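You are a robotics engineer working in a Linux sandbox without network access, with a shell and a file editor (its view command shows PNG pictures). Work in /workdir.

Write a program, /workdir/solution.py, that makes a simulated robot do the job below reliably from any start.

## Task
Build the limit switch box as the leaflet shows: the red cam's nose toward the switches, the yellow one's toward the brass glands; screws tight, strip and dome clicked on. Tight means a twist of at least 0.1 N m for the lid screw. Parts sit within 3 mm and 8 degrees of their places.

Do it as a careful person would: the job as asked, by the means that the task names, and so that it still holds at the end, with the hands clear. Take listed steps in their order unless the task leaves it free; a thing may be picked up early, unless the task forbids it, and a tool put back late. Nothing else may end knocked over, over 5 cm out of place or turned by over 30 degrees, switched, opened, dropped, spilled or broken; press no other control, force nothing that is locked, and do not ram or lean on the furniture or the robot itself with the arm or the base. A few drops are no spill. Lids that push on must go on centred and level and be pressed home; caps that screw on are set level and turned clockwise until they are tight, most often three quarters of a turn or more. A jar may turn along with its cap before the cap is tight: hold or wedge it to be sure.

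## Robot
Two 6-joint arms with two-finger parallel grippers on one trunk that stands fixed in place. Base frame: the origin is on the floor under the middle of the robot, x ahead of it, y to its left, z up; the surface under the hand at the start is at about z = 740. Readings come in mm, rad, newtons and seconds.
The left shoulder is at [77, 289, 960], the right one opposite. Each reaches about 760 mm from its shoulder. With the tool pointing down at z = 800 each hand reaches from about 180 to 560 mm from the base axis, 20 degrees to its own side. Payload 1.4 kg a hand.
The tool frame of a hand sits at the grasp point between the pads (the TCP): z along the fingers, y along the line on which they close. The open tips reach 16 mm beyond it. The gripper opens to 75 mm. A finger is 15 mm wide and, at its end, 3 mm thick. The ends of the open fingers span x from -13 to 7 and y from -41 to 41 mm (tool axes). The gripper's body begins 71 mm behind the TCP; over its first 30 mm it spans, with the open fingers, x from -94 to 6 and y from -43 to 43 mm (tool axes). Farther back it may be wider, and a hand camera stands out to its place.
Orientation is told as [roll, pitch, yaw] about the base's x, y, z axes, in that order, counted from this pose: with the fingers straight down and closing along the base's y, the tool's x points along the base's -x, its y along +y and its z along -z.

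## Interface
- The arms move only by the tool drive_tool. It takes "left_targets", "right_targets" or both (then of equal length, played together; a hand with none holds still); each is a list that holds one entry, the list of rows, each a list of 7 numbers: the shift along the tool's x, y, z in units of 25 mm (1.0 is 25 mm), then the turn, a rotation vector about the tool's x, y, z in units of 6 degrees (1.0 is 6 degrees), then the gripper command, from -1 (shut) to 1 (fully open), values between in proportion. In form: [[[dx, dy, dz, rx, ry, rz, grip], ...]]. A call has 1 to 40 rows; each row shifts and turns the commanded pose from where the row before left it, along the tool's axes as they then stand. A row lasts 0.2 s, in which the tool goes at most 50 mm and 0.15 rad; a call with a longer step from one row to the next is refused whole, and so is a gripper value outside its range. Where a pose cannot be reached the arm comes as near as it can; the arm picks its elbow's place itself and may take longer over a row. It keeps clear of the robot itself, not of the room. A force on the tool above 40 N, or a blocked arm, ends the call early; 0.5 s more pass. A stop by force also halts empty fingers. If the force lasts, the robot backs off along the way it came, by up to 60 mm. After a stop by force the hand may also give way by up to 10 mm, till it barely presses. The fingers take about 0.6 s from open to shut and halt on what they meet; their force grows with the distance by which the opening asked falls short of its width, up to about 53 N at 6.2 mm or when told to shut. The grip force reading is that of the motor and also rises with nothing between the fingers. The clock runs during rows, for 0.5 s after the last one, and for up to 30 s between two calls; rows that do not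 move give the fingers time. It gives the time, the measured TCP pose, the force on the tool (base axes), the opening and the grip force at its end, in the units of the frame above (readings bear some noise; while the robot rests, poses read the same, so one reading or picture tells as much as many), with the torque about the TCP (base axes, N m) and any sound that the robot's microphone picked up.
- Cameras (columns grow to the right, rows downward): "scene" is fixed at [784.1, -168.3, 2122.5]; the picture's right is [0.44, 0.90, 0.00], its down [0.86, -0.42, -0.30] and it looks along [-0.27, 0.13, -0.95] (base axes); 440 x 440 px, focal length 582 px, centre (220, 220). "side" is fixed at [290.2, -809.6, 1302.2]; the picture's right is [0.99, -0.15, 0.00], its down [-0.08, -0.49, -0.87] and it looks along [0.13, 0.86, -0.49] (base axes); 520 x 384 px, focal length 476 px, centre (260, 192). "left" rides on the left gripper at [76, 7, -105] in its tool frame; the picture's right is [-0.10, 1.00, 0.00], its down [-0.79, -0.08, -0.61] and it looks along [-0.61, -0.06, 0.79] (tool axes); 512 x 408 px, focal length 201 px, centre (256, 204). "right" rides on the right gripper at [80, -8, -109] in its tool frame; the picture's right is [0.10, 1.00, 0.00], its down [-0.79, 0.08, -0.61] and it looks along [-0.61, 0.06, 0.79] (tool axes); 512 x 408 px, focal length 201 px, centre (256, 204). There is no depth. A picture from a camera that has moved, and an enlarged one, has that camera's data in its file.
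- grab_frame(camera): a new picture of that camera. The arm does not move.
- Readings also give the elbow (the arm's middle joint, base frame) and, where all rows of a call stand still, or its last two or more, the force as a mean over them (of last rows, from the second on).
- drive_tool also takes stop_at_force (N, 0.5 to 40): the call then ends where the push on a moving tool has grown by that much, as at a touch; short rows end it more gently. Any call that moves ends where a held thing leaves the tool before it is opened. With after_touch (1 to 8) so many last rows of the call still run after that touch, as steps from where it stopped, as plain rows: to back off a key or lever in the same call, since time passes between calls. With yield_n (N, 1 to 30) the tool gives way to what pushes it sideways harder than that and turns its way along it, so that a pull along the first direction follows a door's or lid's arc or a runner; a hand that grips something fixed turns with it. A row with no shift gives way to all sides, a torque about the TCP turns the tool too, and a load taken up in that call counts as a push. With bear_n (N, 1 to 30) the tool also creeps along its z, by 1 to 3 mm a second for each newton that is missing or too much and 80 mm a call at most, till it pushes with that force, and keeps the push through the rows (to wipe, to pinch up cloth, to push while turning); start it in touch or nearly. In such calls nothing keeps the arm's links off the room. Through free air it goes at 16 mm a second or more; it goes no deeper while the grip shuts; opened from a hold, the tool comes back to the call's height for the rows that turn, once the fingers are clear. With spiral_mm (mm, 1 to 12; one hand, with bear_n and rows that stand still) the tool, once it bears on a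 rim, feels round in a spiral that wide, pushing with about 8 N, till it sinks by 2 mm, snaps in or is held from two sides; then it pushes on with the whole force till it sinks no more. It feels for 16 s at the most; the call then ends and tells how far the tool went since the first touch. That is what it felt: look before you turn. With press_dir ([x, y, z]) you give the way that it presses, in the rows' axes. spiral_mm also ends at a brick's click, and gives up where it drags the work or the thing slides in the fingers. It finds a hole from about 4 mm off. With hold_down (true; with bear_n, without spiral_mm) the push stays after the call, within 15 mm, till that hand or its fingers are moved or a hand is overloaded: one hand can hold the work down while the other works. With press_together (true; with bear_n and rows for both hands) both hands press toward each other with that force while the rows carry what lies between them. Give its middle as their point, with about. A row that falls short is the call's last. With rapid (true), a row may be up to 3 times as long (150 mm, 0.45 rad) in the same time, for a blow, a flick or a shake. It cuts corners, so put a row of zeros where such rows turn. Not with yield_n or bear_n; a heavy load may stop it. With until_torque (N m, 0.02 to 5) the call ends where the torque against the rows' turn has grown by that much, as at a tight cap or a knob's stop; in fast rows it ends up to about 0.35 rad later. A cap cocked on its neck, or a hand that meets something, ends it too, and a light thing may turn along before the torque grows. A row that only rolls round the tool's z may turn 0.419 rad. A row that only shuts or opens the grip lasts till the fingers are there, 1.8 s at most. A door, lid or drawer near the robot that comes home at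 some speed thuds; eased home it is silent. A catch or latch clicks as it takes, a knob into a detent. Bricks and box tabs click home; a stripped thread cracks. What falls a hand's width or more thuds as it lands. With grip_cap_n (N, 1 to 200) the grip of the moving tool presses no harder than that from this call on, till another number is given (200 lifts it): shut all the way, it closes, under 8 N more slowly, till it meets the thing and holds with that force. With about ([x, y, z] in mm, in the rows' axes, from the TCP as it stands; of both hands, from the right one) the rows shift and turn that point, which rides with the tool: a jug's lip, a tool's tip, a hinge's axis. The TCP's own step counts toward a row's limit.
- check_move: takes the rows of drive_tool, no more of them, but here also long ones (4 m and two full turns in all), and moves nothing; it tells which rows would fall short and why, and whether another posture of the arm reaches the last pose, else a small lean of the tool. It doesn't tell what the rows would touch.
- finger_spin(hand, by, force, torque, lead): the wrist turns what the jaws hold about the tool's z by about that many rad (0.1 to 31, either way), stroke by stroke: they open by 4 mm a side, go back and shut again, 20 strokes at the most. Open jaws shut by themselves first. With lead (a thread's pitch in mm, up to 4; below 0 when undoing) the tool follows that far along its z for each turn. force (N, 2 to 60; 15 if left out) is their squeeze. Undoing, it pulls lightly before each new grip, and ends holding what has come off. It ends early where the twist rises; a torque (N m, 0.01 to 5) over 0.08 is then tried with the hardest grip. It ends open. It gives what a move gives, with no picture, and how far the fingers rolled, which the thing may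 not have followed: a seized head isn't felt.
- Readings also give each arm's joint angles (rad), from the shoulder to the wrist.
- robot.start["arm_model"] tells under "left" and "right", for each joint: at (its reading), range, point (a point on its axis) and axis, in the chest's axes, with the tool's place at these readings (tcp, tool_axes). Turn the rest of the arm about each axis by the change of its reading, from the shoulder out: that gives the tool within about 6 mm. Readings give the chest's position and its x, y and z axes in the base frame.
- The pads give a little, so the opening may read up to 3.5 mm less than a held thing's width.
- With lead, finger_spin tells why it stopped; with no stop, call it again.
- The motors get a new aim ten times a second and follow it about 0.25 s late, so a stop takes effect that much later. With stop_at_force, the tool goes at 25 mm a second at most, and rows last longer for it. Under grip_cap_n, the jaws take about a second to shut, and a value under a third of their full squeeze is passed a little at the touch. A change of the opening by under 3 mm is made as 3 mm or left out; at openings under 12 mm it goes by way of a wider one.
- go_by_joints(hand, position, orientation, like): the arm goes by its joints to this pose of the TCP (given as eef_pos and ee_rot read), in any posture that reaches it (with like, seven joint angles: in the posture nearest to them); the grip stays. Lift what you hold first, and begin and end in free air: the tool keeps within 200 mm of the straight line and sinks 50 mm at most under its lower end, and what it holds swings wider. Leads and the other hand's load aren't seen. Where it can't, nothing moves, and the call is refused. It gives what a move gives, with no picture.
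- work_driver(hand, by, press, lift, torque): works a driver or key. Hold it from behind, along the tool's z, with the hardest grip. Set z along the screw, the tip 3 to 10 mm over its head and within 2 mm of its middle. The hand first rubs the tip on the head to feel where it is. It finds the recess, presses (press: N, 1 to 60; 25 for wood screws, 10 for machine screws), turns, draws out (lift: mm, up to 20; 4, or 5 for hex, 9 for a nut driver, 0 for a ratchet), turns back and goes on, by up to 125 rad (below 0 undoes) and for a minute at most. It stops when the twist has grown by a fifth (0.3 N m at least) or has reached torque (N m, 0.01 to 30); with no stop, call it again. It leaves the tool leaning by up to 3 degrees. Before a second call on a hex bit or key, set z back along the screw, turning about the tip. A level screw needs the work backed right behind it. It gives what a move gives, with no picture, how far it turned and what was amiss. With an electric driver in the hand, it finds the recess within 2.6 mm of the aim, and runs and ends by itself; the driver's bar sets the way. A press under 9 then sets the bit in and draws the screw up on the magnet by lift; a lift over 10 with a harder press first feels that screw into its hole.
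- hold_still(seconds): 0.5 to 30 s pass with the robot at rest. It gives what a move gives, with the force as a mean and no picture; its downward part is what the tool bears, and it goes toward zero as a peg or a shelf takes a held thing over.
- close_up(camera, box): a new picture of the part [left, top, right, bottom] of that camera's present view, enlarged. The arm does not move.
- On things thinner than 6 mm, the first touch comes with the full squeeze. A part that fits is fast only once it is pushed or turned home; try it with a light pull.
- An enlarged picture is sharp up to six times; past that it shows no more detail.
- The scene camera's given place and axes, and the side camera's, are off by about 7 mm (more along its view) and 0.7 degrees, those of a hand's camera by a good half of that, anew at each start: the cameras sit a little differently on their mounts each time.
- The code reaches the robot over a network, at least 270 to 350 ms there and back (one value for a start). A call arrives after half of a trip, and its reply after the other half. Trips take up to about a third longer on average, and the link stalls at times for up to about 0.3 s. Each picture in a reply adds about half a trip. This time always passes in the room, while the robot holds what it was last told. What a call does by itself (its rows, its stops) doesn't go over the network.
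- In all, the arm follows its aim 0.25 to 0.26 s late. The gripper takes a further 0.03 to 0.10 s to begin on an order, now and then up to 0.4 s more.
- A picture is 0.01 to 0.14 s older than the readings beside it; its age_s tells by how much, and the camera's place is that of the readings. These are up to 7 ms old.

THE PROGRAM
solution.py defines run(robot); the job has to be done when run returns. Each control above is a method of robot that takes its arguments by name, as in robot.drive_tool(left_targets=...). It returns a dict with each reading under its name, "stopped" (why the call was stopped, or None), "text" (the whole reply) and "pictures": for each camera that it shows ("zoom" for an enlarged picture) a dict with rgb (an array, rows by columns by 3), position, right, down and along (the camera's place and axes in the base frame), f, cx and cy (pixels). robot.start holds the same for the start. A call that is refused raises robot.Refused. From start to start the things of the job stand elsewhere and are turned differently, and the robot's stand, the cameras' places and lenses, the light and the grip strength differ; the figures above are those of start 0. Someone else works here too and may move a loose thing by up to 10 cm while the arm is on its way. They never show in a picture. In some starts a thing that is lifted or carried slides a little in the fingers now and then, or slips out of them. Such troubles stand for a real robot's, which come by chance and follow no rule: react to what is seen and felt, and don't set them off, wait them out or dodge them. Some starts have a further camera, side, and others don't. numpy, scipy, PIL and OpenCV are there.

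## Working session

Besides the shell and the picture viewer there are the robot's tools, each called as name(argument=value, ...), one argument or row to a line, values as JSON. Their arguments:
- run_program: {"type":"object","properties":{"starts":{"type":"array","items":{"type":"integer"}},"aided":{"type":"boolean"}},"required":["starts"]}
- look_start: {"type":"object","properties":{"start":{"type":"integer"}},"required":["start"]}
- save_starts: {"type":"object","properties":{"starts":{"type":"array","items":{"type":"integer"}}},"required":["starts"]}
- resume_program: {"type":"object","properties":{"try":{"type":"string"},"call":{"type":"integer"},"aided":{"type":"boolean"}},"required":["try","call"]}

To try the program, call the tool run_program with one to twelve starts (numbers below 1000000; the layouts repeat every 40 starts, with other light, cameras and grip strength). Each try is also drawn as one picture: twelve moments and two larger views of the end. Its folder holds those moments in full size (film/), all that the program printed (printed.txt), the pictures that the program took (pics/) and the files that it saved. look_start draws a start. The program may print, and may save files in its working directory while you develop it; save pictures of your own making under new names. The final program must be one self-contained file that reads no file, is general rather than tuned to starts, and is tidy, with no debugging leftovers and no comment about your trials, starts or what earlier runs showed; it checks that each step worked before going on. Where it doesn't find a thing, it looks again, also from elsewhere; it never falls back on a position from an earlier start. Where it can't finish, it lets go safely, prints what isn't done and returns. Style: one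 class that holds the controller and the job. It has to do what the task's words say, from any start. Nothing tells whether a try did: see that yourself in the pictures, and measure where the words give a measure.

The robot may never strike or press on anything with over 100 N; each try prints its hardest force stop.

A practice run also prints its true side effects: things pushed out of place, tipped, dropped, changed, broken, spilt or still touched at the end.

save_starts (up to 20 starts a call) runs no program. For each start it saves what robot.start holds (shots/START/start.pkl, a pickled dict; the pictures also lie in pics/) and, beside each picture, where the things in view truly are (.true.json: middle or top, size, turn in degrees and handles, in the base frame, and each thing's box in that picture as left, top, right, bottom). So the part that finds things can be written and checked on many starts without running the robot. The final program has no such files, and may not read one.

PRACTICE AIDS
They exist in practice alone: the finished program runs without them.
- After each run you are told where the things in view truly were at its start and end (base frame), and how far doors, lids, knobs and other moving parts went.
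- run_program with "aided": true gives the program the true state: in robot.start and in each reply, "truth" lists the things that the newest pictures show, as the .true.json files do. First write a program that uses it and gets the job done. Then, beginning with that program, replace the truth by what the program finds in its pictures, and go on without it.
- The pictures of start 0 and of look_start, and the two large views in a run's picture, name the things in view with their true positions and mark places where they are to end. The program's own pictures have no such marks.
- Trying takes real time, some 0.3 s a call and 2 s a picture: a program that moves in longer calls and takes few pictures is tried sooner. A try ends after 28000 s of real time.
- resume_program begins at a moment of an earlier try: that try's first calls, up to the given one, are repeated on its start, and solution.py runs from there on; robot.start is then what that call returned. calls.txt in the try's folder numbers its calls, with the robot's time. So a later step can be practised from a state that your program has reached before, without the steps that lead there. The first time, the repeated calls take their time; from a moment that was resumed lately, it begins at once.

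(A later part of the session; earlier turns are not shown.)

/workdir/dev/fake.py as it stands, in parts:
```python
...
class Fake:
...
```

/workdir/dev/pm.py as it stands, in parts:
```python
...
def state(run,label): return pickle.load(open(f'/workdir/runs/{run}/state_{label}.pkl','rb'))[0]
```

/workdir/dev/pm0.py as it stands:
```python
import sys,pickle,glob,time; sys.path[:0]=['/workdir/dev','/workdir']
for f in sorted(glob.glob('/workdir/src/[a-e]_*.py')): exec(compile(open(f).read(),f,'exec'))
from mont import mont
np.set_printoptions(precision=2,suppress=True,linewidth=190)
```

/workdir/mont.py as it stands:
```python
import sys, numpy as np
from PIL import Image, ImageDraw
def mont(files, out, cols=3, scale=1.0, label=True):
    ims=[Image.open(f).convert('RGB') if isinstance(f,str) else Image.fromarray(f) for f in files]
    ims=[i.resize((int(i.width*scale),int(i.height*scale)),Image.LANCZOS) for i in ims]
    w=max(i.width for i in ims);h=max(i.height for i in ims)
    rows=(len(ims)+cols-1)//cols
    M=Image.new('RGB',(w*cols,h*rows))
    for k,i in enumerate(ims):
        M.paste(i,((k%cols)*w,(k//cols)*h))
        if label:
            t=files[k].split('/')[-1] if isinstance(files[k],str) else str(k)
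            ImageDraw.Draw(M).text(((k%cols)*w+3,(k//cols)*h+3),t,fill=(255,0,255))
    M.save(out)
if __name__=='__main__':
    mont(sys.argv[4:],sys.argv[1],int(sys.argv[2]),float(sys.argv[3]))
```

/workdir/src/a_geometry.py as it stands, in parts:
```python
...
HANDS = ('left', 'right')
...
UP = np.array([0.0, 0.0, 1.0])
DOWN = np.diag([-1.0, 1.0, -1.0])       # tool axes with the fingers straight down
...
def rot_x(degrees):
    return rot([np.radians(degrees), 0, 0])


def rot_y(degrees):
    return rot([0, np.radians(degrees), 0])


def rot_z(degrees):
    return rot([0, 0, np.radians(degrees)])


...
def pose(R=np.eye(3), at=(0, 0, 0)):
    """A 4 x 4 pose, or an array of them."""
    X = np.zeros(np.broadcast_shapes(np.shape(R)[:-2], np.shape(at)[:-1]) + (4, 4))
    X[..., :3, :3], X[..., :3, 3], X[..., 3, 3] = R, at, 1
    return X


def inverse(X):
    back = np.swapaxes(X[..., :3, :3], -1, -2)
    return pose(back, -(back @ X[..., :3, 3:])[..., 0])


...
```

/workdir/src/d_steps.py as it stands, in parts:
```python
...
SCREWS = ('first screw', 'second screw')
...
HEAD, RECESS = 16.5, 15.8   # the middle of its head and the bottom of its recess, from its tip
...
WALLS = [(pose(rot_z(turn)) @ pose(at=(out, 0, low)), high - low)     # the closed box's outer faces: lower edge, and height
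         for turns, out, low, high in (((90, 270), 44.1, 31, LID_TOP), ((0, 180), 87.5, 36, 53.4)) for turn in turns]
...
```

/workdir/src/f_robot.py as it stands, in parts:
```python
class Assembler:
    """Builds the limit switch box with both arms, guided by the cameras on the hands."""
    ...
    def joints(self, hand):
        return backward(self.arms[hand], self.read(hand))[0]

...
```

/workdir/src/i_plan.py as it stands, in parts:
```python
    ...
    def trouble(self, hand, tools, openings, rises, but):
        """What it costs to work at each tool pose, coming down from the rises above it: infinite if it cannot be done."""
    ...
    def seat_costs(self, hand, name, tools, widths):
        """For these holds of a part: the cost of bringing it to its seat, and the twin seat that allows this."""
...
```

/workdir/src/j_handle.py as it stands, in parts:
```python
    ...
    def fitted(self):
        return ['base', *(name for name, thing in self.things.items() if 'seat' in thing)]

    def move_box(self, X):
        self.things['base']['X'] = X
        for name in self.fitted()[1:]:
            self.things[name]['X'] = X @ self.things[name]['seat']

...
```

```bash
cd /workdir; cat src/d_models.py; cat dev/tail.py dev/res.py dev/full.py; cat dev/resume.txt; cat dev/lg.sh
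```

```text
# ---------------------------------------------------------------- what things look like
# Each thing stands upright on z = 0 in its own frame. The base's frame has the shaft on its z axis,
# the pins toward -x and the glands toward -y.

def base_bodies():
    body = lambda z: (rect(62.1, 44.1, corner=12.3), z)
    lip = lambda z: (rect(57.5, 39.4, corner=8.4), z)
    hollow = lambda z: (rect(55, 36.9, corner=5.6), z)
    bodies = [prism(rect(70, 40, corner=5), 0.5, 3.5, weight=0.5),
              loft(body(31), body(47.6), lip(47.6), lip(51.3), (rect(55.3, 37.2, corner=7), 52.6),
                   hollow(52.6), hollow(35.7), colour='grey'),
              prism(rect(9.5, 15.8, -33), 35.7, 39), turned((9, 35.7), (9, 39.5), colour='brass'),
              loft((rect(4, 4), 39.5), (rect(4, 4), 109.2), (rect(2.83, 2.83), 113)),
              loft((rect(10.4, 28.3, 35), 35.7), (rect(10.4, 28.3, 35), 43.3), (rect(9, 26.3, 35), 43.3),
                   (rect(7.5, 24.5, 35), 42), (rect(7.5, 24.5, 35), 39))]
    for s in BOTH:
        bodies += [prism(rect(12.75, 11, s * 74.75, corner=5), 36, 47.06), mark(ring(2.86, s * 78), 47.06),
                   turned((1.44, 39), (1.44, 68.5), (0.64, 70), x=-35, y=s * 9.5, n=12),
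                   prism(ring(6.5, n=6)[:, ::-1][::-1], 44.1, 49.1, colour='brass', at=pose(rot_x(90), [s * 24, 0, 38.5]))]
    return bodies


def switch_bodies():
    return [prism(rect(8, 14, 2), 0.6, 9.4, colour='blue'),
            turned((2.24, 2.5), (2.24, 7.5), x=15.15, y=9, n=16, colour='grey'),
            prism(rect(1, 2, 11, -2), 3.2, 6.8, colour='red'),
            prism(np.array([(10, -12), (10.5, -12), (14.3, 7.2), (13.8, 7.2)]), 2.5, 7.5),
            *[prism(rect(2.5, 2.36, -8.5, y), 4.8, 5.2, colour='brass') for y in (-9, 0, 9)],
            *[mark(ring(1.85, 0, s * 9.5, 16), 5, at=pose(rot_x(turn), [0, 0, 5])) for s in BOTH for turn in (0, 180)]]


def spacer_bodies():
    return [loft((rect(5.4, 13.4), 0), (rect(6, 14), 0.6), (rect(6, 14), 5.4), (rect(5.4, 13.4), 6), colour='white'),
            *[mark(ring(2.86, 0, s * 9.5, 16), 3, at=pose(rot_x(turn), [0, 0, 3]), weight=2.0)
              for s in BOTH for turn in (0, 180)]]


CAM_RAYS = np.array([rot_z(turn)[:2, 0] for turn in (-37.7, -14.1, 0, 14.1, 37.7, *np.linspace(45, 315, 25))])
CAM_RIM = CAM_RAYS * np.r_[11.5, 16.5, 17.2, 16.5, np.full(26, 11.5)][:, None]


def cam_bodies(colour):
    """The square hole has its wider mouth below."""
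    square, inset = CAM_RAYS / np.abs(CAM_RAYS).max(1, keepdims=True), CAM_RIM - 0.6 * CAM_RAYS
    return [loft((4.35 * square, 8), (4.35 * square, 1), (5.3 * square, 0), (inset, 0), (CAM_RIM, 0.6), (CAM_RIM, 15.4),
                 (inset, 16), (4.72 * square, 16), (4.35 * square, 15.6), (4.35 * square, 8), colour=colour)]


def strip_bodies():
    places = 8 * (np.arange(6) - 2.5)
    return [loft((rect(6, 23), 0), (rect(7, 24), 1), (rect(7, 24), 14.8), (rect(6, 23), 16), colour='green'),
            *[mark(ring(2.39, 0, y, 16), 16.05, 'grey') for y in places],
            *[mark(rect(2.4, 2, -9.55, y), 7, 'black', at=pose(rot_z(turn) @ rot_y(90))) for y in places for turn in (0, 180)]]


def lid_bodies():
    bodies = [prism(rect(62.2, 44.2, corner=12.6), 0, 40.5, colour='black'),
              turned((28, 43), (27, 53), n=48), turned((21.8, 53), (21.8, 56), (21, 57), (20, 57), (20, 53.1), n=48),
              mark(ring(6), 53.1), mark(rect(28.3, 10, 0, 21), 44.5, 'white', at=pose(rot_x(90)), weight=2.0)]
    for s in BOTH:
        bodies += [prism(rect(13.8, 11, s * 73.8, corner=5.2), 0.3, 5.15), mark(ring(3, s * 78), 5.15, weight=2.0)]
    return bodies


def screw_bodies():
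    return [turned((1.9, 0), (2.93, 1.5), (2.93, 15), (5.42, 15), (5.42, 17.9), (4.36, 19.05), colour='grey'),
            mark(ring(2.9, n=16), 19.05, weight=0.5)]


def drum_bodies():
    arc = ring(1, n=48)[np.arange(-6, 7)]
    return [turned((19, 0.3), (19, 22), n=48, colour='yellow'), mark(rect(17, 3.45), 24.1, 'black', weight=2.0),
            *[prism(s * np.r_[19.15 * arc, 18 * arc[::-1]], 4.8, 20.6, colour='red') for s in BOTH]]


def dome_bodies():
    return [turned((24.5, 0), (24.5, 2.5), n=48) | dict(clear=True),
            turned((24.45, 2.5), (24.4, 27.1), n=48, colour='glass') | dict(clear=True)]


def driver_bodies():
    """The tip is at z = 0, and the bar that sets its way lies along x."""
    end = [(5.2, 0.06), (3, 0.8), (0.8, 3), (0, 6)]
    levels = [(inset, 112 + z) for inset, z in end] + [(inset, 220 - z) for inset, z in end[::-1]]
    return [loft(*[(rect(21 - inset, 21 - inset, corner=6 - inset), z) for inset, z in levels], colour='orange'),
            turned((1, -0.4), (3, 6), (3, 12), n=16, weight=5.0), turned((3, 12), (3, 24), (3.3, 26), (3.3, 86), n=16),
            turned((6.2, 86), (14.5, 94), (14.5, 112)), prism(rect(31, 4), 98.5, 107, weight=0.0),
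            *[mark(rect(13, 32, 0, 158), 21, 'black', at=pose(rot_z(turn) @ rot_x(90))) for turn in (0, 180)]]


def stand_bodies():
    return [prism(rect(35, 52.7), 0, 70, colour='plate'), mark(ring(5.5), 70, weight=3.0)]


def plate_bodies(half_x, half_y):
    return [prism(rect(half_x, half_y, corner=5), 0, 8, colour='plate'),
            *[mark(ring(3.7, a * (half_x - 7), b * (half_y - 7), 12), 9.5, weight=2.0) for a in BOTH for b in BOTH]]


def finger_bodies(opening):
    """The two fingers in the tool's frame."""
    levels = [(-72, 5.1, 4.8, 21.9, -43.3), (-33.4, 5.9, 1.8, 7.4, -10.2), (-7.6, 6.5, 0, 2.4, 15), (-6.6, 5.5, 0, 2, 16)]
    return [loft(*[(rect((front - back) / 2, (outer - inner) / 2, (front + back) / 2, s * (opening + outer + inner) / 2), z)
                   for back, front, inner, outer, z in levels]) for s in BOTH]


UPRIGHT = np.eye(3)


def grip(centre, width, headings=(90,), rise=0, cost=0.0):
    """Ways to pinch a part: the point between the pads, the line on which they close, its width there, and a cost."""
    return [(np.array(centre, float), rot_z(turn) @ rot_y(-rise) @ [1, 0, 0], width, cost) for turn in headings]


def cam_grips():
    grips = grip((2, 0, 8), 16, [0], 90, 1)
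    for turn, z in itertools.product((90, 76, -76, 63, -63, 24, -24, 0), (8, 12, 4)):
        line = rot_z(turn)[:, 0]
        nose = max((CAM_RIM @ line[:2]).max() - 11.5, 0)
        grips += grip(line * nose / 2 + z * UP, round(23 + nose), [turn], cost=0.15 * nose + 0.05 * abs(z - 8))
    return grips


def spins(count):
    return [pose(rot_z(360 * k / count)) for k in range(count)]


def kind(colour, bodies, spacing, blocks, rests=(UPRIGHT,), twins=spins(1), grips=(), squeeze=30, weight=0.0,
         likes=(), telling=None, least=0.7):
    """What is known of a kind of thing.

    rests are the ways it may lie, the usual one first; twins are the poses in which it is the same as
    it is; squeeze is the force to hold it with. likes are the turns after which it looks much the same,
    unless seen along the telling axis; least is the quality that a fit must have to be believed.
    """
    return dict(colour=colour, bodies=bodies, spacing=spacing, blocks=np.array(blocks, float), rests=rests,
                twins=np.array(twins), grips=list(grips), squeeze=squeeze, weight=weight,
                likes=[UPRIGHT, *likes], telling=telling, least=least)


def flips(height, twins):
    return twins + [twin @ pose(rot_x(180), height * UP) for twin in twins]


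ALL_ROUND = range(0, 180, 15)
PLATES = ('rib plate', 'tube plate')
STOOD, IN_STAND = 'driver in its stand', pose(at=6 * UP)
RIBS, TUBES = (-40, 15, 70), (35, 75)
KINDS = {
    'base': kind('grey', base_bodies(), 1.5, [
        block(70, 44, 0, 36, corner=5), block(4, 4, 36, 113), block(10.4, 28.3, 36, 43.3, 35),
        *[part for s in BOTH for part in (block(3.5, 40, 36, 52.6, s * 58.5), block(58, 3.5, 36, 52.6, 0, s * 40.5),
                                          block(13, 11, 36, 47, s * 74.5, corner=5), post(1.5, 36, 70, -35, s * 9.5),
                                          block(7, 4, 31, 46, s * 24, -46))]],
        grips=grip((0, 0, 98), 8, [0, 90]), squeeze=200, weight=11.7, least=0.6),
    'leaflet': kind('white', [prism(rect(153, 209, 153), -3, 0, colour='white', at=pose(rot_y(-59), 1.5 * UP))], 5,
                    [block(104 - 0.3 * z, 214, 0, z + 20, 96 + 0.3 * z) for z in range(0, 260, 20)]),
    'driver': kind('orange', driver_bodies(), 0.8, [block(21, 21, 112, 220, corner=6), block(31, 14.5, 86, 112, corner=14),
                                                    post(3.3, 0, 86)], twins=spins(2), squeeze=200, weight=3.3, least=0.65),
    'stand': kind('plate', stand_bodies(), 1.5, [block(35, 53, 0, 70)], twins=spins(2), least=0.6),
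    STOOD: kind('orange', [placed(body, IN_STAND) for body in driver_bodies()] + stand_bodies(), 2.5,
                [block(37, 55, 0, 72), block(31, 26, 0, 232, corner=12)], twins=spins(2), least=0.6),
    'rib plate': kind('plate', plate_bodies(82.5, 107) + [prism(rect(13, 5, -50, y), 8, 14, weight=3.0) for y in RIBS], 2.5,
                      [block(82.5, 107, 0, 8, corner=5), *[block(13, 5, 8, 14, -50, y) for y in RIBS]]),
    'tube plate': kind('plate', plate_bodies(110, 106) + [body for y in TUBES for body in (
        turned((6.5, 8), (6.5, 25), x=-70, y=y, n=16, weight=4.0), mark(ring(3.3, -70, y, 12), 25, weight=6.0))], 2.5,
                       [block(110, 106, 0, 8, corner=5), *[post(7, 8, 26, -70, y) for y in TUBES]]),
    'lid': kind('black', lid_bodies(), 1.5,
                [block(62.2, 44.2, 0, 43, corner=12.6), block(87.6, 11, 0, 5.2, corner=5), post(27.5, 43, 53), post(21.8, 53, 57)],
                grips=grip((0, 0, 48.5), 55, ALL_ROUND), squeeze=200, weight=3.2, likes=[rot_z(180)], telling=(0, 1, 0)),
    'drum': kind('yellow', drum_bodies(), 0.8, [post(19, 0, 24)], [UPRIGHT, rot_x(180), rot_x(90), rot_y(90)], spins(2),
                 grip((0, 0, 13), 38, ALL_ROUND)),
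    'dome': kind('glass', dome_bodies(), 0.8, [post(24.5, 0, 30)], [UPRIGHT, rot_x(90)], spins(24),
                 grip((0, 0, 15), 49), squeeze=20, likes=[rot_z(k) @ rot_x(18) for k in (0, 120, 240)], least=0.65),
    **{f'{colour} cam': kind(colour, cam_bodies(colour), 0.6, [post(11.5, 0, 16), block(9, 6, 0, 16, 8.2, corner=4)],
                             [UPRIGHT, rot_x(90) @ rot_z(-24)], grips=cam_grips(), likes=[rot_x(180)])
       for colour in ('red', 'yellow')},
    'strip': kind('green', strip_bodies(), 0.6, [block(7, 24, 0, 16)], [UPRIGHT, rot_y(90), rot_x(180)], spins(2),
                  grip((0, 0, 10.5), 14, [0]) + grip((0, 0, 10.5), 48) + grip((0, 0, 8), 48),
                  likes=[rot_y(turn) for turn in (90, 180, 270)]),
    'switch': kind('blue', switch_bodies(), 0.5, [block(8, 14, 0, 10, 2), block(14, 11.5, 2.5, 7.5, 3.3)],
                   [UPRIGHT, rot_x(180), rot_x(90), rot_x(-90)],
                   grips=grip((1, 0, 5), 28) + grip((1, 0, 7.5), 28, cost=0.5) + grip((5, 0, 5.5), 28, cost=0.5)
                   + grip((-2, 0, 5.5), 28, cost=0.5) + grip((2, 0, 5), 10, [0], 90, 1)),
    'spacer': kind('white', spacer_bodies(), 0.5, [block(6, 14, 0, 6)], [UPRIGHT, rot_y(90), rot_x(90)], flips(6, spins(2)),
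                   [way for z in (3.7, 2.3) for way in grip((0, 0, z), 28) + grip((0, 0, z), 12, [0], cost=1)]),
    'screw': kind('grey', screw_bodies(), 0.35, [post(2.9, 0, 15), post(5.5, 15, 19)], [rot_y(78), rot_x(180)], spins(24),
                  grip((0, 0, 16.5), 11) + grip((0, 0, 8), 5.8, cost=1), squeeze=12, least=0.65),
}


@functools.cache
def model_of(name):
    model = shape(KINDS[name]['bodies'], KINDS[name]['spacing'])
    middle = (model['point'].min(0) + model['point'].max(0)) / 2
    radius, spacing = np.linalg.norm(model['point'] - middle, axis=1).max(), KINDS[name]['spacing']
    return dict(model, middle=middle, radius=radius, spacing=spacing, fine=max(0.2, 0.25 * spacing))


@functools.cache
def fingers_at(opening):
    return shape(finger_bodies(opening), 0.7)


@functools.lru_cache(2)
def box_model(parts):
    """The base with these parts on it, each told by its kind and the 16 numbers of its seat."""
    bodies = [placed(body, np.reshape(seat, (4, 4))) for name, *seat in parts for body in KINDS[name]['bodies']]
    return shape(KINDS['base']['bodies'] + bodies, 1.2)


# ================================================================ DEV
import pickle, time, os, traceback
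np.set_printoptions(precision=2, suppress=True, linewidth=200)
NAMES = {'switch box base': 'base', 'micro switch': 'switch', 'switch spacer': 'spacer', 'terminal strip': 'strip', 'switch box lid': 'lid',
         'lid screw': 'screw', 'beacon drum': 'drum', 'clear dome': 'dome', 'electric cross screwdriver': 'driver', 'red cam': 'red cam',
         'yellow cam': 'yellow cam', 'leaflet': 'leaflet'}
LOG = open('log.txt', 'a')


class Spy:
    def __init__(s, robot):
        s.r, s.start, s.n, s.Refused, s.truth, s.t = robot, robot.start, 0, robot.Refused, {}, 0
        s.keep(robot.start)

    def keep(s, reply):
        if reply.get('truth'):
            s.truth = reply['truth']

    def __getattr__(s, name):
        def call(**k):
            r = getattr(s.r, name)(**k)
            s.n += 1
            s.keep(r)
            s.t = r.get('time', s.t)
            if name != 'close_up':
                opts = {a: b for a, b in k.items() if not a.endswith('_targets')}
                odd = [l for l in r['text'].split('\n') if not l.startswith(('time', 'left_', 'right_', 'chest', 'truth')) and 'joints allow' not in l and 'stops so far' not in l]
                if r.get('stopped') or opts or any(odd):
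                    print(f'   [{s.n}]', name, opts, r.get('stopped'), ' | '.join(odd)[:300], file=LOG, flush=True)
            return r
        return call


def note(self, *a):
    if a[0] == 'DONE': save_state(self, a[1].replace('fit the ', '').replace(' ', '_')); return
    print(f'[{self.robot.n} {self.robot.t:.0f}s cpu{time.process_time():.0f}]', *[round(float(x), 2) if isinstance(x, (float, np.floating)) else x for x in a], file=LOG, flush=True)


Assembler.note = note
_look = Assembler.look


def look(self, hand, point, radius):
    view = _look(self, hand, point, radius)
    view['n'] = self.robot.n
    os.makedirs('views', exist_ok=True)
    keep = {k: v for k, v in view.items() if k not in ('image', 'blurred', 'rgb')}
    keep.update(jpg=cv2.imencode('.png', view['rgb'], [cv2.IMWRITE_PNG_COMPRESSION, 1])[1], things=self.things, load=self.load, point=point, radius=radius,
                tag=getattr(self, 'tag', ''), truth=self.robot.truth,
                state={k: v for k, v in self.__dict__.items() if k not in ('robot', 'now', 'lens', 'sightings')})
    pickle.dump(keep, open(f'views/{self.robot.n:04d}.pkl', 'wb'))
    return view


Assembler.look = look


def save_state(self, label):
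    state = {k: v for k, v in self.__dict__.items() if k not in ('robot', 'now')}
    pickle.dump((state, self.robot.n), open(f'state_{label}.pkl', 'wb'))
    self.note('STATE', label)


def truth_things(robot):
    out = {}
    for t in robot.start['truth']:
        if t['name'] in NAMES:
            out.setdefault(NAMES[t['name']], []).append(t)
    return out


def restore(robot, path, view=None):
    a = Assembler.__new__(Assembler); a.__dict__.update(pickle.load(open(path, 'rb'))[0]); a.robot, a.now = robot, robot.start
    if not hasattr(a, 'aim'): a.aim = {h: a.read(h) for h in HANDS}
    if not hasattr(a, 'tried'): a.tried = set()
    if not hasattr(a, 'pull'): a.pull = dict.fromkeys(HANDS, 0)
    if 'stand' not in a.things:
        X = a.things['driver']['X']; a.things['stand'] = dict(kind='stand', X=X, firm=firmness(5, 3)); a.things['driver'] = dict(kind='driver', X=X @ IN_STAND, firm=firmness(5, 3))
    a.things['base'].setdefault('firm', firmness(2, 1))
    if view: a.__dict__.update(pickle.load(open(view, 'rb'))['state'])
    if not hasattr(a, 'lead'): a.aim = {h: a.joints(h) for h in HANDS}; a.lead = dict.fromkeys(HANDS, np.zeros(6)); a.trim = dict(a.lead)
    return a


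def run(robot):
    # dev/resume.txt: lines "start run label [stop label]"
    start = os.getcwd().split('start')[-1]
    _, src, label, *stop = [l.split() for l in open('/workdir/dev/resume.txt') if l.split()[0] == start][-1]
    a = restore(Spy(robot), f'/workdir/runs/{src}_start{start}/state_{label}.pkl')
    order = ['find_the_things', 'set_the_base_within_reach', 'lower_switch', 'spacer', 'upper_switch', 'red_cam', 'yellow_cam', 'strip',
             'set_the_base_within_reach_of_the_driver', 'lid', 'first_screw', 'second_screw', 'tighten_the_first_screw', 'tighten_the_second_screw',
             'put_the_driver_back', 'drum', 'dome']
    count, persist = [0], Assembler.persist

    def skipping(self, *job):
        count[0] += 1
        if stop and count[0] > order.index(stop[0]) + 1: raise SystemError
        if count[0] > order.index(label) + 1:
            Assembler.note = note
            persist(self, *job)
    Assembler.persist = skipping; Assembler.note = lambda *a: None
    try:
        a.build()
    except SystemError:
        pass
    except Exception:
        a.note(traceback.format_exc()); print('CRASHED')


def run(robot):
    a = Assembler(Spy(robot))
    try:
        a.build()
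    except Exception:
        a.note(traceback.format_exc()); print('CRASHED')
22 031 lid second_screw
#!/bin/bash
# lg.sh run [pattern to drop]
grep -v "${2:- load \| box }" /workdir/runs/$1/log.txt | sed 's/ cpu[0-9]*//; s/  */ /g' | cut -c1-${W:-150}
```

```bash
cd /workdir; cat src/g_sight.py src/h_survey.py src/e_tfind.py
```

```text
    # ------------------------------------------------------------ looking

    def look(self, hand, point, radius):
        """An enlarged picture of what lies within radius of the point."""
        lens = dict(self.lens[hand], camera=self.tool(hand) @ self.mount[hand])
        across = swing(UP, point - lens['camera'][:3, 3])
        pixels = project(lens, point + np.c_[ring(radius, n=8), np.zeros(8)] @ across.T)
        frame = np.array(lens['rgb'].shape[1::-1])
        half = frame / 2 * np.clip((np.ptp(pixels, axis=0) / frame).max(), 1 / 6, 1)
        middle = np.clip((pixels.min(0) + pixels.max(0)) / 2, half, frame - half)
        box = [int(round(edge)) for edge in np.r_[middle - half, middle + half]]
        picture = self.robot.close_up(camera=hand, box=box)['pictures']['zoom']
        read = camera_pose(picture) @ inverse(self.stated_mount[hand])
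        tool = true_pose(self.arms[hand], read)
        blockers = np.vstack([fingers_at(round(self.width(hand)))['faces'], prism(rect(52, 60, -44), -100, -62)['faces']])
        view = make_view(picture, tool @ self.mount[hand])
        view['tint'][:2] = self.tints[hand]
        return dict(view, blockers=apply(tool, blockers), hand=hand, read=read, tool=tool)

    def vantage(self, hands, point, span, wish, but=()):
        """Takes a hand's camera to where it sees the point from span mm away, and tells which hand.

        wish gives a cost to rows of viewing directions and motor angles.
        """
        options = []
        for hand in hands:
            arm, count = self.arms[hand], 700
            outward = np.arctan2(*(point - arm['root'])[1::-1])
            pitch, lean, roll, aside, ahead, far = self.dice.uniform(-1, 1, (6, count))
            R = (axis_turns(2, outward) @ axis_turns(1, pitch - 0.2) @ axis_turns(0, 0.7 * lean)
                 @ axis_turns(2, 1.9 * roll) @ DOWN)
            along = (R @ unit(np.c_[-0.2 + 0.06 * ahead, 0.25 * aside, np.ones(count)])[..., None])[..., 0]
            eyes = point - along * span * (1 + 0.15 * far[:, None])
            q, slack = motor_joints(arm, pose(R, eyes - R @ self.mount[hand][:3, 3]))
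            cost = wish(along, q) + 0.1 * np.linalg.norm(q - self.joints(hand), axis=1) + 0.4 * (hand in self.parked)
            best = [k for k in np.argsort(cost) if slack[k] > 0.06][:160]
            if best:
                sight = np.linspace(eyes[best], point - 15 * along[best], 16, axis=1)
                sight = np.concatenate([sight, np.broadcast_to(np.linspace(10, 5, 16)[:, None], (len(best), 16, 1))], -1)
                free = (self.room(hand, q[best]) > MARGIN) & (
                    clearance(sight, [(np.eye(4), TRUNK), *self.obstacles(but)], 0) > 0)
                options += [(cost[k], hand, q[k]) for k in np.array(best)[free]]
        for _, hand, q in sorted(options, key=lambda option: option[0])[:5]:
            if self.travel(hand, q):
                return hand
        return None

    def facing(self, view, but=()):
        """The view with the known things in it as blockers."""
        eye, faces = view['camera'][:3, 3], [view['blockers']]
        middle, corner = rays(view, [np.array(view['rgb'].shape[1::-1]) / 2, (0, 0)])
        for other, thing in self.things.items():
            low, high = bounds(KINDS[thing['kind']]['blocks'])
            toward = apply(thing['X'], (low + high) / 2) - eye
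            extent = np.degrees(np.linalg.norm(high - low) / 2 / np.linalg.norm(toward))
            if other not in but and angle(toward, middle) < angle(corner, middle) + extent:
                faces.append(apply(thing['X'], model_of(thing['kind'])['faces']))
        return dict(view, blockers=np.vstack(faces))

    # ------------------------------------------------------------ getting to know the arms

    def measure_fingers(self, hand):
        """Finds how the camera sits on the hand, from pictures of the open fingers before the table."""
        views, side = [], 1 if hand == 'left' else -1
        for turn in (0.5, -0.1, -0.6):
            self.travel(hand, np.array([side * turn, 0.15, 1.45, 1.45, 0, -side * turn]))
            view = self.look(hand, apply(self.tool(hand), [-10, 0, 0]), 55)
            views.append(dict(moved_view(view, inverse(view['tool'])), blockers=np.zeros((0, 4, 3))))
        fingers, ray = fingers_at(round(self.width(hand))), -unit(self.mount[hand][:3, 3])
        middle = fingers['point'].mean(0)
        guesses = [pose(at=apply(X, middle) - middle) for depth in range(-20, 21, 5)
                   for X in search(fingers, [pose(at=depth * ray)], views[0], 20, 1)]
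        X, score, _ = best_fit(fingers, guesses, views, 5, prior=(np.eye(4), firmness(12, 0.33)))
        self.note('fingers', hand, score, gap(np.eye(4), X))
        if score > 0.4:
            self.mount[hand] = inverse(X) @ self.mount[hand]
        return score > 0.4

    def sight_base(self, hand, span, stations):
        """Looks at the base from a posture unlike the earlier ones, and fits the arms' errors anew."""
        def wish(along, q):
            novelty = np.min([np.linalg.norm((q - earlier) * [2, 2, 2, 1, 1, 0.6], axis=1) for earlier in stations], 0)
            return 4 * np.maximum(along[:, 2] + 0.7, 0) - np.minimum(novelty, 2)

        base, model = self.things['base'], model_of('base')
        middle = apply(base['X'], 50 * UP)
        if not self.vantage([hand], middle, span, wish, ['base']):
            return False
        reach = 110 if len(stations) < 3 else 45
        stations.append(self.joints(hand))
        view = self.facing(self.look(hand, middle, 90 + reach), ['base'])
        guesses = search(model, [base['X'] @ pose(rot_z(turn)) for turn in (-10, 0, 10)], view, reach, 3)
        if not guesses:
            return False
        X = best_fit(model, guesses, [view], 10, 0.8, hops=3)[0]
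        view = self.facing(self.look(hand, apply(X, 50 * UP), 95), ['base'])
        half_turn = pose(rot_z(180))
        fits = [best_fit(model, [X @ turn], [view], 4, 0.35, hops=4) for turn in (np.eye(4), half_turn)]
        X, score = max((fits[0][0], fits[0][1]), (fits[1][0] @ half_turn, fits[1][1]), key=lambda fit: fit[1])
        self.note('sight', hand, fits[0][1], fits[1][1], gap(base['X'], X))
        if score < 0.4:
            return False
        base['lead'] += fits[0][1] - fits[1][1]
        self.sightings.append((hand, view['read'], inverse(view['tool']) @ X))
        base['X'], misses = calibrate(self.arms, self.sightings, base['X'])
        self.note('misses', np.abs(misses).mean(0), np.abs(misses).max(0))
        return True

    def learn_arms(self, span, count, stations):
        for hand in HANDS[::-1]:
            seen = sum(self.sight_base(hand, span, stations[hand]) for _ in range(count))
            if seen < count - 1 and sum(self.sight_base(hand, span, stations[hand]) for _ in range(count)) + seen < count - 1:
                raise LookupError(f'the {hand} camera lost sight of the base')

    # ------------------------------------------------------------ finding the things

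    def taken(self, places, margin=0, but=PLATES):
        """Which of the places lie within a known thing."""
        return clearance(np.c_[places, np.full(len(places), margin)][:, None], self.obstacles(but), 0) < 0

    def scan(self, places, span, radius, slope=-1.0):
        """Pictures of the table round each of the places, as cells: view, centre and reach."""
        cells = []
        for place in np.array(places, float):
            hand = self.vantage(HANDS if abs(place[1]) < 200 else [HANDS[int(place[1] < 0)]], place, span,
                                lambda along, q: 3 * np.abs(along[:, 2] - slope), list(self.things))
            if hand:
                cells.append((self.look(hand, place, radius), place, 0.85 * radius))
        return cells

    def scan_table(self, shift=0):
        rows = [[(x + shift / 2, y + shift, TABLE + 8) for x in (255, 435, 615)[::1 - 2 * (k % 2)]]
                for k, y in enumerate(range(540, -541, -180))]
        return self.scan(sum(rows, []), 370, 125)

    def candidates(self, kind_, cells, tries):
        """Likely poses of a kind of thing in these cells, best first."""
        radius, found = model_of(kind_)['radius'], []
        places = [(heat, place, view) for view, centre, reach in cells for heat, place in leads(kind_, view, centre, reach)]
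        for heat, place, view in sorted(places, key=lambda lead: -lead[0]):
            if len(found) < tries and not self.taken([place - 4 * UP], 6)[0] and all(
                    np.linalg.norm(place - earlier) > 0.5 * radius for *_, earlier in found):
                view = self.facing(view)
                if in_sight(view, place[None] + 8 * UP)[0]:
                    evidence, X = recognise(kind_, view, place, 0.7 * radius)
                    found.append((evidence + heat, X, place))
        found.sort(key=lambda fit: -fit[0])
        self.note('candidates', kind_, [(round(float(e), 2), p[:2].round()) for e, X, p in found[:5]])
        return [X for merit, X, _ in found if merit > 0.3]

    def inspect(self, name):
        """Looks closely at a thing from two sides, and fits its pose. Tells whether it is what it seemed."""
        thing, views, ways = self.things[name], [], []
        kind_, model = thing['kind'], model_of(thing['kind'])
        telling = KINDS[kind_]['telling']

        def wish(along, q):
            cost = 4 * np.abs(along[:, 2] + 0.78)
            if ways:
                return cost + 5 * np.maximum(along @ ways[0] - 0.45, 0)
            return cost + (0 if telling is None else 3 * np.abs(np.abs(along @ thing['X'][:3, :3] @ telling) - 0.7))

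        for _ in range(2):
            middle = apply(thing['X'], model['middle'])
            hand = self.vantage(HANDS, middle, 215 + 1.2 * model['radius'], wish, [name])
            if not hand:
                return False
            views.append(self.facing(self.look(hand, middle, 1.2 * model['radius'] + 18), [name]))
            ways.append(unit(middle - views[-1]['camera'][:3, 3]))
        quality, thing['X'], thing['firm'] = identify(kind_, thing['X'], views)
        self.note('inspect', name, quality, apply(thing['X'], model['middle']), heading(thing['X']), angle(thing['X'][:3, 2], UP))
        middle = apply(thing['X'], model['middle'])
        return quality > KINDS[kind_]['least'] and not self.taken([middle], but=[name, *PLATES])[0]

    def find(self, name, cells):
        """Tries the likely places of a part in these cells. Tells whether it was found."""
        kind_ = STEPS[name]['kind']
        self.things.pop(name, None)
        likely = self.candidates(kind_, cells, 8)
        for X in likely[:3] + likely[:1]:
            self.things[name] = dict(kind=kind_, X=X)
            if self.inspect(name):
                return True
            del self.things[name]
        return False

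    def seek(self, name, near=None):
        """Searches anew for a part: round where it was last, then all over the table."""
        self.things.pop(name, None)
        around = [] if near is None else [[(*near[:2], TABLE + 8)], np.c_[ring(130, *near[:2], 5), np.full(5, TABLE + 8)]]
        if not (any(self.find(name, self.scan(places, 370, 150)) for places in around)
                or any(self.find(name, self.scan_table(shift)) for shift in (0, 70))):
            raise LookupError(f'the {name} was not found')

    def find_large(self, kind_, cells):
        for X in self.candidates(kind_, cells, 4)[:1]:
            quality = max(judge(kind_, X, [view])[0] for view, *_ in cells)
            self.note('large', kind_, quality, X[:3, 3], heading(X))
            if quality > 0.6:
                self.things[kind_] = dict(kind=kind_, X=X, lead=0.0)
                return True
        return False

    def find_flat(self, kind_, cells):
        score, X = sweep(kind_, [view for view, *_ in cells], lambda places: self.taken(places, but=()))
        self.note('flat', kind_, score, X[:3, 3], heading(X))
        if score > 0.25:
            self.things[kind_] = dict(kind=kind_, X=X)
        return score > 0.25

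    def survey(self):
        """Learns the errors of cameras and arms, and where everything stands."""
        for hand in HANDS:
            self.park(hand)
        for hand in HANDS:
            if not any(self.measure_fingers(hand) for _ in range(3)):
                raise LookupError(f'the {hand} camera does not show its fingers')
        if not any(self.find_large('base', self.scan([(x, y + shift, 790) for y in (-130, 130)], 400, 240))
                   for x, shift in ((450, 0), (380, 60), (500, -200), (500, 200))):
            raise LookupError('the base was not found')
        stations = {hand: [PARKED] for hand in HANDS}
        self.learn_arms(380, 4, stations)
        cells = []
        for slope in (-0.6, -0.7, -0.5):
            cells += self.scan([(660, y, 860) for y in (330, 80, -200)], 430, 300, slope)
            if (STOOD in self.things or self.find_large(STOOD, cells)) & (
                    'leaflet' in self.things or self.find_flat('leaflet', cells)):
                break
        else:
            raise LookupError('the driver or the leaflet was not found')
        self.unseen = LOW_THINGS
        self.learn_arms(260, 3, stations)
        if self.things['base']['lead'] < 0:
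            self.things['base']['X'] = self.things['base']['X'] @ pose(rot_z(180))
        if not any(self.inspect(STOOD) for _ in range(3)):
            raise LookupError('the driver was not found')
        X = self.things.pop(STOOD)['X']
        self.things.update(stand=dict(kind='stand', X=X), driver=dict(kind='driver', X=X @ IN_STAND, firm=firmness(3, 2)))
        cells = self.scan_table()
        for plate in PLATES:
            self.find_flat(plate, cells)
        for name in sorted(STEPS, key=lambda name: -model_of(STEPS[name]['kind'])['radius']):
            self.find(name, cells)
        for name in STEPS:
            if name not in self.things:
                self.seek(name)


# ---------------------------------------------------------------- finding things on the table

SMALL = 50.0     # things of a lesser radius may lie any way up
BOX_FITS = 0.35  # the share of its edges that a fit of the box must find


def table_tint(view):
    """How far this camera's picture of the table is off the table's usual colour."""
    red, green, blue = view['image'].reshape(-1, 3).T
    off = np.c_[red - green, blue - green] - np.mean(COLOURS['table'][:2], 1)
    tint = np.zeros(2)
    for spread_ in (0.1, 0.06, 0.04):
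        weight = np.exp(-0.5 * (((off - tint) / [spread_, 1.5 * spread_]) ** 2).sum(1)) * (green > np.median(green) - 0.3)
        tint = weight @ off / (weight.sum() + 1e-3 * len(weight))
    return tint


def resting(name, R, place):
    """The pose of a thing that lies on the table turned by R, with its middle over this place."""
    model = model_of(name)
    return pose(R, [*(place - R @ model['middle'])[:2], TABLE - (model['point'] @ R[2]).min()])


def leads(name, view, centre, reach):
    """Places within reach of the centre where the view shows a patch of this kind's colour and size."""
    model, colour = model_of(name), KINDS[name]['colour']
    spots = apply(resting(name, KINDS[name]['rests'][0], centre), model['spot'][model['colour'] == colour])
    extent = np.sqrt(np.var(spots, 0).sum())
    pitch = extent / 5
    steps = np.arange(-reach - 3 * extent, reach + 3 * extent, pitch)
    grid = np.stack(np.broadcast_arrays(*np.meshgrid(centre[0] + steps, centre[1] + steps), spots[:, 2].mean() + 6), -1)
    blur = 0.4 * pitch * view['f'] / np.linalg.norm(centre - view['camera'][:3, 3])

    def level(like):
        return cv2.remap(cv2.GaussianBlur(like, (0, 0), blur), project(view, grid).astype(np.float32), None, cv2.INTER_LINEAR)

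    like = level(likeness(view, colour))
    heat = cv2.GaussianBlur(like, (0, 0), 2.5) - 0.8 * cv2.GaussianBlur(like, (0, 0), 7)
    if model['radius'] < SMALL:
        band = np.abs(np.hypot(*np.mgrid[-12:13, -12:13]) - 10) < 2
        ground = level(np.maximum(likeness(view, 'table'), likeness(view, 'plate')))
        heat *= cv2.filter2D(ground, -1, band / band.sum()) ** 3
    peak = (heat == cv2.dilate(heat, np.ones((9, 9)))) & (heat > 0.04) & (np.abs(grid - centre)[..., :2].max(-1) < reach)
    return list(zip(heat[peak], grid[peak]))


def judge(name, X, views):
    """How well a pose fits the views.

    First its quality, about 1 for a good fit: the share of its edges and colours that are found.
    Then its evidence, for choosing between poses of one thing: how much of the pictures it explains.
    """
    model, marks = model_of(name), []
    for view in views:
        match = match_edges(model, X, view, 3 * model['fine'], 250)
        if match:
            points = apply(X, model['point'][match['index']])
            found = edge_errors(match, points, 1.5 * model['fine'])[3]
            along = model['tangent'][match['index']] @ X[:3, :3].T
            length = match['weight'] * np.linalg.norm(cross(along, unit(points - view['camera'][:3, 3])), axis=1)
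            length *= model['spacing'] * match['stride'] / (10 * model['radius'])
            shown = in_sight(view, apply(X, model['point'][::len(model['point']) // 60])).mean()
            colours = 0.3 * colour_match(model, X, view)
            marks.append((found @ length / length.sum() + colours, (found - 0.4) @ length + colours * shown, shown))
    if not marks:
        return 0.0, -1.0
    quality, evidence, shown = np.array(marks).T
    return quality @ shown / (shown.sum() + 1e-6) * min(1.0, 0.4 + shown.max()), evidence.sum() / len(views)


def recognise(name, view, place, reach):
    """The best fit in one view of a thing that lies about this place: its evidence and pose."""
    model, best = model_of(name), (-1.0, None)
    small = model['radius'] < SMALL
    for number, rest in enumerate(KINDS[name]['rests']):
        round_ = len(KINDS[name]['twins']) > 4 and abs(rest[2, 2]) > 0.99
        guesses = [resting(name, rot_z(turn) @ rest, place) for turn in range(0, 1 if round_ else 360, 15 if small else 10)]
        level = apply(guesses[0], model['middle'])[2]
        for X in search(model, guesses, view, reach, 3 if small else 6):
            R = rot_z(heading(X @ pose(rest.T))) @ rest
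            X = resting(name, R, on_level(view, project(view, apply(X, model['middle'])), level))
            prior = X, firmness([30, 30, 6], [12, 12, 30] if small else [2, 2, 20])
            X = fit_pose(model, X, [view], 0.2 * model['radius'], 2 * model['fine'], prior, 150)[0]
            best = max(best, (judge(name, X, [view])[1] - 0.04 * (number > 0), X), key=lambda fit: fit[0])
    return best


def sweep(name, views, taken):
    """Finds a large flat thing that stands about square to the robot: its colour ends at its outline."""
    rim, pitch = shape(KINDS[name]['bodies'][:1], 20)['point'], 8
    inward = 14 * unit(rim.mean(0) - rim)
    grid = np.stack(np.meshgrid(np.arange(100.0, 1050, pitch), np.arange(-750.0, 750, pitch), TABLE), -1)[:, :, 0]
    likes = [cv2.GaussianBlur(likeness(view, KINDS[name]['colour']), (0, 0), 2) - 0.5 for view in views]
    free = ~taken(grid.reshape(-1, 3) + 4 * UP).reshape(grid.shape[:2])

    @functools.cache
    def mosaic(height):
        seen = np.array([cv2.remap(like, project(view, grid + height * UP).astype(np.float32), None, cv2.INTER_LINEAR)
                         for like, view in zip(likes, views)])
        return seen.sum(0) / np.maximum((seen != 0).sum(0), 1)

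    def total(points):
        return sum(np.roll(mosaic(10 * round(z / 10)), (-round(y / pitch), -round(x / pitch)), (0, 1)) for x, y, z in points)

    turns = [rot_z(turn) for turn in range(-24, 25, 4)]
    scores = np.array([(total((rim + inward) @ R.T) - total((rim - inward) @ R.T)) * free for R in turns]) / len(rim)
    turn, row, column = np.unravel_index(scores.argmax(), scores.shape)
    X = pose(turns[turn], grid[row, column])
    return scores.max(), fit_pose(model_of(name), X, views, 12, 2, (X, firmness([10, 10, 1], [0.3, 0.3, 3])), 150)[0]


def track(model, X, firm, view, reach):
    """Finds a thing anew in a view, within reach mm of where it was. Returns its pose, score and firmness."""
    guesses = [X] + search(model, [X], view, reach, 1)
    X, score, H = best_fit(model, guesses, [view], min(reach, 0.2 * model['radius']), model['fine'], (X, firm), 4)
    return X, score, firm + H / 4


def swung_screw(G, view):
    """A screw's pose G in the fingers, swung about its head till it fits the view."""
    model, tool, head = model_of('screw'), view['tool'], pose(at=apply(G, HEAD * UP))

    def swung(turn):
        return head @ pose(rot_y(turn)) @ inverse(head) @ G

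    def fit(X):
        X = fit_pose(model, X, [view], 2, model['fine'], (X, firmness([1, 0.5, 1], [2, 4, 2], tool[:3, :3], HEAD * X[:3, 2])))[0]
        turn = np.degrees(gap(G, inverse(tool) @ X)[4])
        return sum(judge('screw', X, [view])) - min(0.01 * abs(turn), 0.1), turn

    return swung(max(fit(tool @ swung(turn)) for turn in range(-119, 120, 7))[1])


def identify(name, X, views):
    """Which way a thing lies, about where X puts it. Returns the quality, pose and firmness of the best fit."""
    model, fits = model_of(name), []
    place, about_middle = apply(X, model['middle']), pose(at=model['middle'])
    guesses = [X] + [recognise(name, view, place, 0.5 * model['radius'] + 8)[1] for view in views]
    guesses = [Y @ about_middle @ pose(turn) @ inverse(about_middle)
               for Y in guesses if Y is not None for turn in KINDS[name]['likes']]
    for number, Y in enumerate(guesses):
        if all(size(gap(Y @ twin, earlier), 40) > 8 for earlier in guesses[:number] for twin in KINDS[name]['twins']):
            firm, marks = firmness(6, 15), []
            for view in (*views, views[0]):
                Y, _, firm = track(model, Y, loosened(firm, 1.5, 0.7), view, 9)
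                marks.append(judge(name, Y, [view]))
            quality, evidence = np.array(marks[1:]).T
            fits.append((evidence.mean() - 0.03 * (Y[2, 2] < 0.7), quality.min(), Y, firm))
    return max(fits, key=lambda fit: fit[0])[1:]
```

```bash
cd /workdir; cat dev/fake.py; sed -n 1,200p dev/pm.py | grep -n "^def " ; cat dev/ed.py; W=170 dev/lg.sh 033_start22 | tail -60
```

```text
# offline stand-in for the robot: moves only
from pm0 import *
for f in sorted(glob.glob('/workdir/src/[f-y]_*.py'))[:1]: pass
exec(compile(''.join(open(f).read() for f in sorted(glob.glob('/workdir/src/[f-y]_*.py'))),'cls','exec'))
from scipy.spatial.transform import Rotation as Rot
class Fake:
    Refused=ValueError
    def __init__(s,k):
        s.start=pickle.load(open(f'/workdir/shots/{k}/start.pkl','rb')); s.now=dict(s.start); s.rows=0; s.calls=0
    def drive_tool(s,**k):
        s.now=dict(s.now); s.calls+=1
        for h in HANDS:
            if h+'_targets' in k:
                X=pose(Rot.from_euler('xyz',s.now[h+'_ee_rot']).as_matrix()@DOWN,s.now[h+'_eef_pos'])
                for r in k[h+'_targets'][0]:
                    assert np.linalg.norm(r[:3])<=2 and np.linalg.norm(r[3:6])*6<=8.59 or (np.linalg.norm(r[:5])<1e-6 and abs(r[5])<4),r
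                    X=X@pose(rot(np.radians(r[3:6])*6),np.array(r[:3])*25); s.rows+=1
                s.now[h+'_eef_pos']=X[:3,3]; s.now[h+'_ee_rot']=Rot.from_matrix(X[:3,:3]@DOWN).as_euler('xyz'); s.now[h+'_grip_width']=(r[6]+1)*37.5
        return s.now
Assembler.note=lambda s,*a: None
5:def camof(p): return pose(np.array([p['right'],p['down'],p['along']]).T,p['position'])
6:def ortho(X):
8:def draw(model,X,v,s=2,crop=None):
15:def refine(build,P,free,spacing,items,widths=(1.5,1,.7,.5,.35,.25,.2,.15),prior=1.0,verbose=True):
42:def section(items,curve,ur,vr,ts,M=None,s=12,name=''):
66:def loaditems():
72:def loadview(run,n):
75:def allviews(run,tag=None):
80:def state(run,label): return pickle.load(open(f'/workdir/runs/{run}/state_{label}.pkl','rb'))[0]
import os
os.chdir('/workdir')
def sub(f,a,b,n=1):
    s=open(f).read(); assert s.count(a)>=1,(f,a); open(f,'w').write(s.replace(a,b) if n==0 else s.replace(a,b,n))
def cut(f,a,b,new):
    """replace from a up to (not including) b"""
    s=open(f).read(); i=s.index(a); j=s.index(b,i+1) if b else len(s); open(f,'w').write(s[:i]+new+s[j:])
[347 1695s] stroke [ 6.15 -11.91 -6.34] [0.7, -1.7, -0.6] 9.6 26.9
[349 1697s] UPEND -9 [-20.59 -0.71] [ 2.7 -0.03 12.42] [0.7, 0.5, -0.3]
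 [351] drive_tool {'grip_cap_n': 30} None 
[352 1703s] firm 9.6 27.2
[352 1703s] MISHAP the first screw sits badly in the fingers
[360 1723s] lower 5 6.02 [-0.2, 0.2, 0.6]
[361 1724s] lower 2 2.11 [-1.3, 0.2, -0.7]
[362 1726s] lower -1 0.87 [-1.5, 0.9, 0.8]
[363 1728s] lower -4 -1.52 [-0.6, -0.5, 2.7]
[364 1729s] lower -7 -2.72 [-0.7, -0.4, 3.6]
[372 1745s] inspect first screw 0.92 [ 351.33 -314.26 752.83] 102.51 77.83
[372 1745s] PLAN first screw left 5.62 False 11.0 30.0
[377 1766s] watch first screw 0.97 1.2 [-1.32 -1.19 6.68]
[381 1776s] watch first screw 1.04 0.33 [-0.56 -0.13 0.41]
[383 1780s] watch first screw 1.07 0.2 [-0.64 0.8 0.65]
 [385] drive_tool {'grip_cap_n': 12} None 
[385 1786s] grip first screw 9.6 11.0 27.9 [-0.61 -0.03 -1.54]
[387 1789s] sag [ 1.91 0.18 -3.42 0.19 0.1 -0.1 ] [0.2, 0.7, 0.0]
[391 1796s] OFFSET [-5.09 4.98 54.86 -0.83 0.6 1.47] [0.5, -1.2, 0.2]
[395 1804s] OFFSET [-1.22 -0.29 35.99 0.44 -1. -0.09] [-0.1, 0.4, 0.0]
[398 1809s] OFFSET [ 1.23 -0.15 14.46 0.63 -1.95 0.44] [0.2, -1.6, -0.7]
[401 1814s] OFFSET [-0.52 -1.49 13.52 -0.22 -0.53 -0.05] [0.3, -0.6, 0.1]
[404 1818s] OFFSET [ 1.42 -0.97 13.05 0.01 -0.45 -0.02] [-0.8, 1.7, -0.9]
[408 1827s] OFFSET [ 1.29 0.23 3.98 -0.5 1.32 -0.23] [0.0, 0.0, 0.0]
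[411 1832s] OFFSET [-0.14 -0.46 2.61 -0.5 0.94 -0.77] [-0.3, -0.2, 0.8]
[414 1835s] OFFSET [-0.36 -0.37 2.64 -0.15 0.46 -0.51] [-1.2, 3.8, 1.0]
[418 1840s] OFFSET [-0.69 -0.76 2.66 -0.12 0.28 0.09] [-1.3, 2.8, 2.5]
[422 1846s] OFFSET [-0.76 -0.86 2.52 -0.18 0.14 0.08] [-1.4, -1.1, 0.7]
[426 1851s] OFFSET [-0.38 -0.5 2.75 0.49 -1.25 0.15] [-1.2, 1.4, 1.8]
[427 1854s] MISHAP the first screw did not go down
[440 1885s] lower 5 6.43 [-0.4, 1.0, 0.2]
[441 1887s] lower 2 3.93 [-0.9, 0.8, 0.4]
[442 1888s] lower -1 3.38 [-1.6, 2.6, 2.0]
[451 1910s] inspect first screw 0.83 [ 353.23 -176.57 746.67] -25.78 78.42
[451 1910s] PLAN first screw right 2.88 False 11.0 60.0
[454 1919s] watch first screw 0.7 2.74 [-0.66 1.11 -2.23]
[456 1923s] watch first screw 0.75 4.23 [ 0.3 1.07 -1.32]
[458 1927s] watch first screw 0.83 2.41 [ 0.41 -0.45 0.68]
 [460] drive_tool {'grip_cap_n': 12} None 
[460 1933s] grip first screw 9.6 11.0 29.8 [-0.49 -0.07 -0.62]
[462 1937s] sag [-0.99 -0.69 -0.75 -0.23 0.35 0.02] [0.2, 0.1, -1.0]
[469 1956s] stroke [ 0.96 -0.97 0.82] [-2.3, -1.9, 0.2] 9.6 30.3
[470 1959s] stroke [-0.59 -1.32 -4.04] [-0.6, -0.3, -0.7] 9.6 29.8
[471 1961s] stroke [ 1.12 -5.99 -8.26] [-0.2, -1.0, -1.9] 9.6 29.8
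[473 1967s] stroke [ 2.09 -7.96 -6.18] [1.4, -1.4, -0.4] 9.6 29.7
[475 1969s] UPEND 0 [-38.6 -0.47] [-3.43 -0.06 13.13] [0.3, 1.1, -0.2]
[478 1977s] stroke [ 4.19 -9.42 -7.33] [1.0, -1.5, -1.2] 9.6 30.7
[480 1979s] UPEND -3 [-37.47 -0.4 ] [-3.39 -0.06 13.09] [-0.1, 0.6, -0.2]
[483 1987s] stroke [ 5.41 -11.22 -6.89] [0.4, -2.0, -0.3] 9.6 30.2
[485 1989s] UPEND -6 [-35.36 -0.36] [-3.31 -0.06 12.96] [0.7, -0.1, -0.3]
[488 1997s] stroke [ 6.31 -13.21 -7.2 ] [1.0, -3.5, -0.4] 9.6 30.2
[490 2000s] UPEND -9 [-34.26 -0.32] [-3.35 -0.04 13.01] [0.6, 0.8, -0.2]
 [492] drive_tool {'grip_cap_n': 30} None 
[493 2006s] firm 9.6 29.9
[493 2006s] MISHAP the first screw sits badly in the fingers
[504 2042s] lower 5 5.77 [-0.5, 0.7, 0.3]
[505 2043s] lower 2 2.08 [-1.2, 0.1, 0.6]
[506 2045s] lower -1 0.26 [-1.3, 0.2, 0.4]
[507 2046s] lower -4 -1.44 [-0.9, -0.7, 1.6]
[508 2048s] lower -7 -1.65 [-1.5, -0.4, 3.2]
```

```bash
cd /workdir/dev; export OMP_NUM_THREADS=1 OPENBLAS_NUM_THREADS=1; cat > t_up.py <<'E'
from pm import *
from fake import Assembler, Fake
a=Assembler(Fake(22)); a.__dict__.update(state('031_start22','lid')); a.aim={h:a.joints(h) for h in HANDS}
for n in list(a.things):
    if n not in a.fitted() and n not in ('leaflet',): del a.things[n]
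def wallcost(hand,wall,height,t):
    T=a.things['base']['X']@wall@pose(rot_y(t)@DOWN,(12,0,height-12))@pose(at=-11*UP)
    return a.trouble(hand,T[None],11,(0,),())[0]
def seat(hand,name,ang):
    G=pose(at=11*UP)@pose(rot_y(-ang)@rot_x(180))@pose(at=-HEAD*UP)
    return a.seat_costs(hand,name,inverse(G)[None],np.array([9.6]))[0][0]
for x,y,yaw in [(350,50,25),(300,0,10),(420,120,40),(400,-100,25),(450,50,10),(330,180,25),(350,50,70),(350,50,-20)]:
    a.move_box(pose(rot_z(yaw),(x,y,740)))
    print(x,y,yaw)
    for hand in HANDS:
        print('  ',hand,[''.join('#' if np.isfinite(wallcost(hand,w,h,t)) else '.' for t in range(0,51,10)) for w,h in WALLS[:2]],
              [''.join(('#' if np.isfinite(seat(hand,n,g)) else '.')+('|' if g==0 else '') for g in range(-45,46,5)) for n in SCREWS])
E
python3 t_up.py
```

```text
350 50 25
   left ['......', '#.....'] ['......####|###......', '......####|###......']
   right ['#.....', '######'] ['..........|.........', '.........#|###......']
300 0 10
   left ['......', '##....'] ['......####|###......', '......##..|.........']
   right ['##....', '..####'] ['......####|###......', '..........|.........']
420 120 40
   left ['......', '#.....'] ['......####|###......', '......####|###......']
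   right ['......', '......'] ['..........|.........', '..........|###......']
400 -100 25
   left ['......', '......'] ['..........|.........', '........##|###......']
   right ['#####.', '######'] ['......###.|.........', '..........|.##......']
450 50 10
   left ['....##', '......'] ['..........|.........', '........##|###......']
   right ['......', '######'] ['..........|.........', '.........#|###......']
330 180 25
   left ['..####', '####..'] ['......####|###......', '.......###|###......']
   right ['......', '..####'] ['..........|.........', '.........#|.........']
350 50 70
   left ['......', '#.....'] ['......####|###......', '......####|###......']
   right ['###...', '#.....'] ['..........|.........', '..........|###......']
350 50 -20
   left ['######', '####..'] ['......####|##.......', '..........|##.......']
   right ['......', '......'] ['......####|###......', '......####|###......']
```

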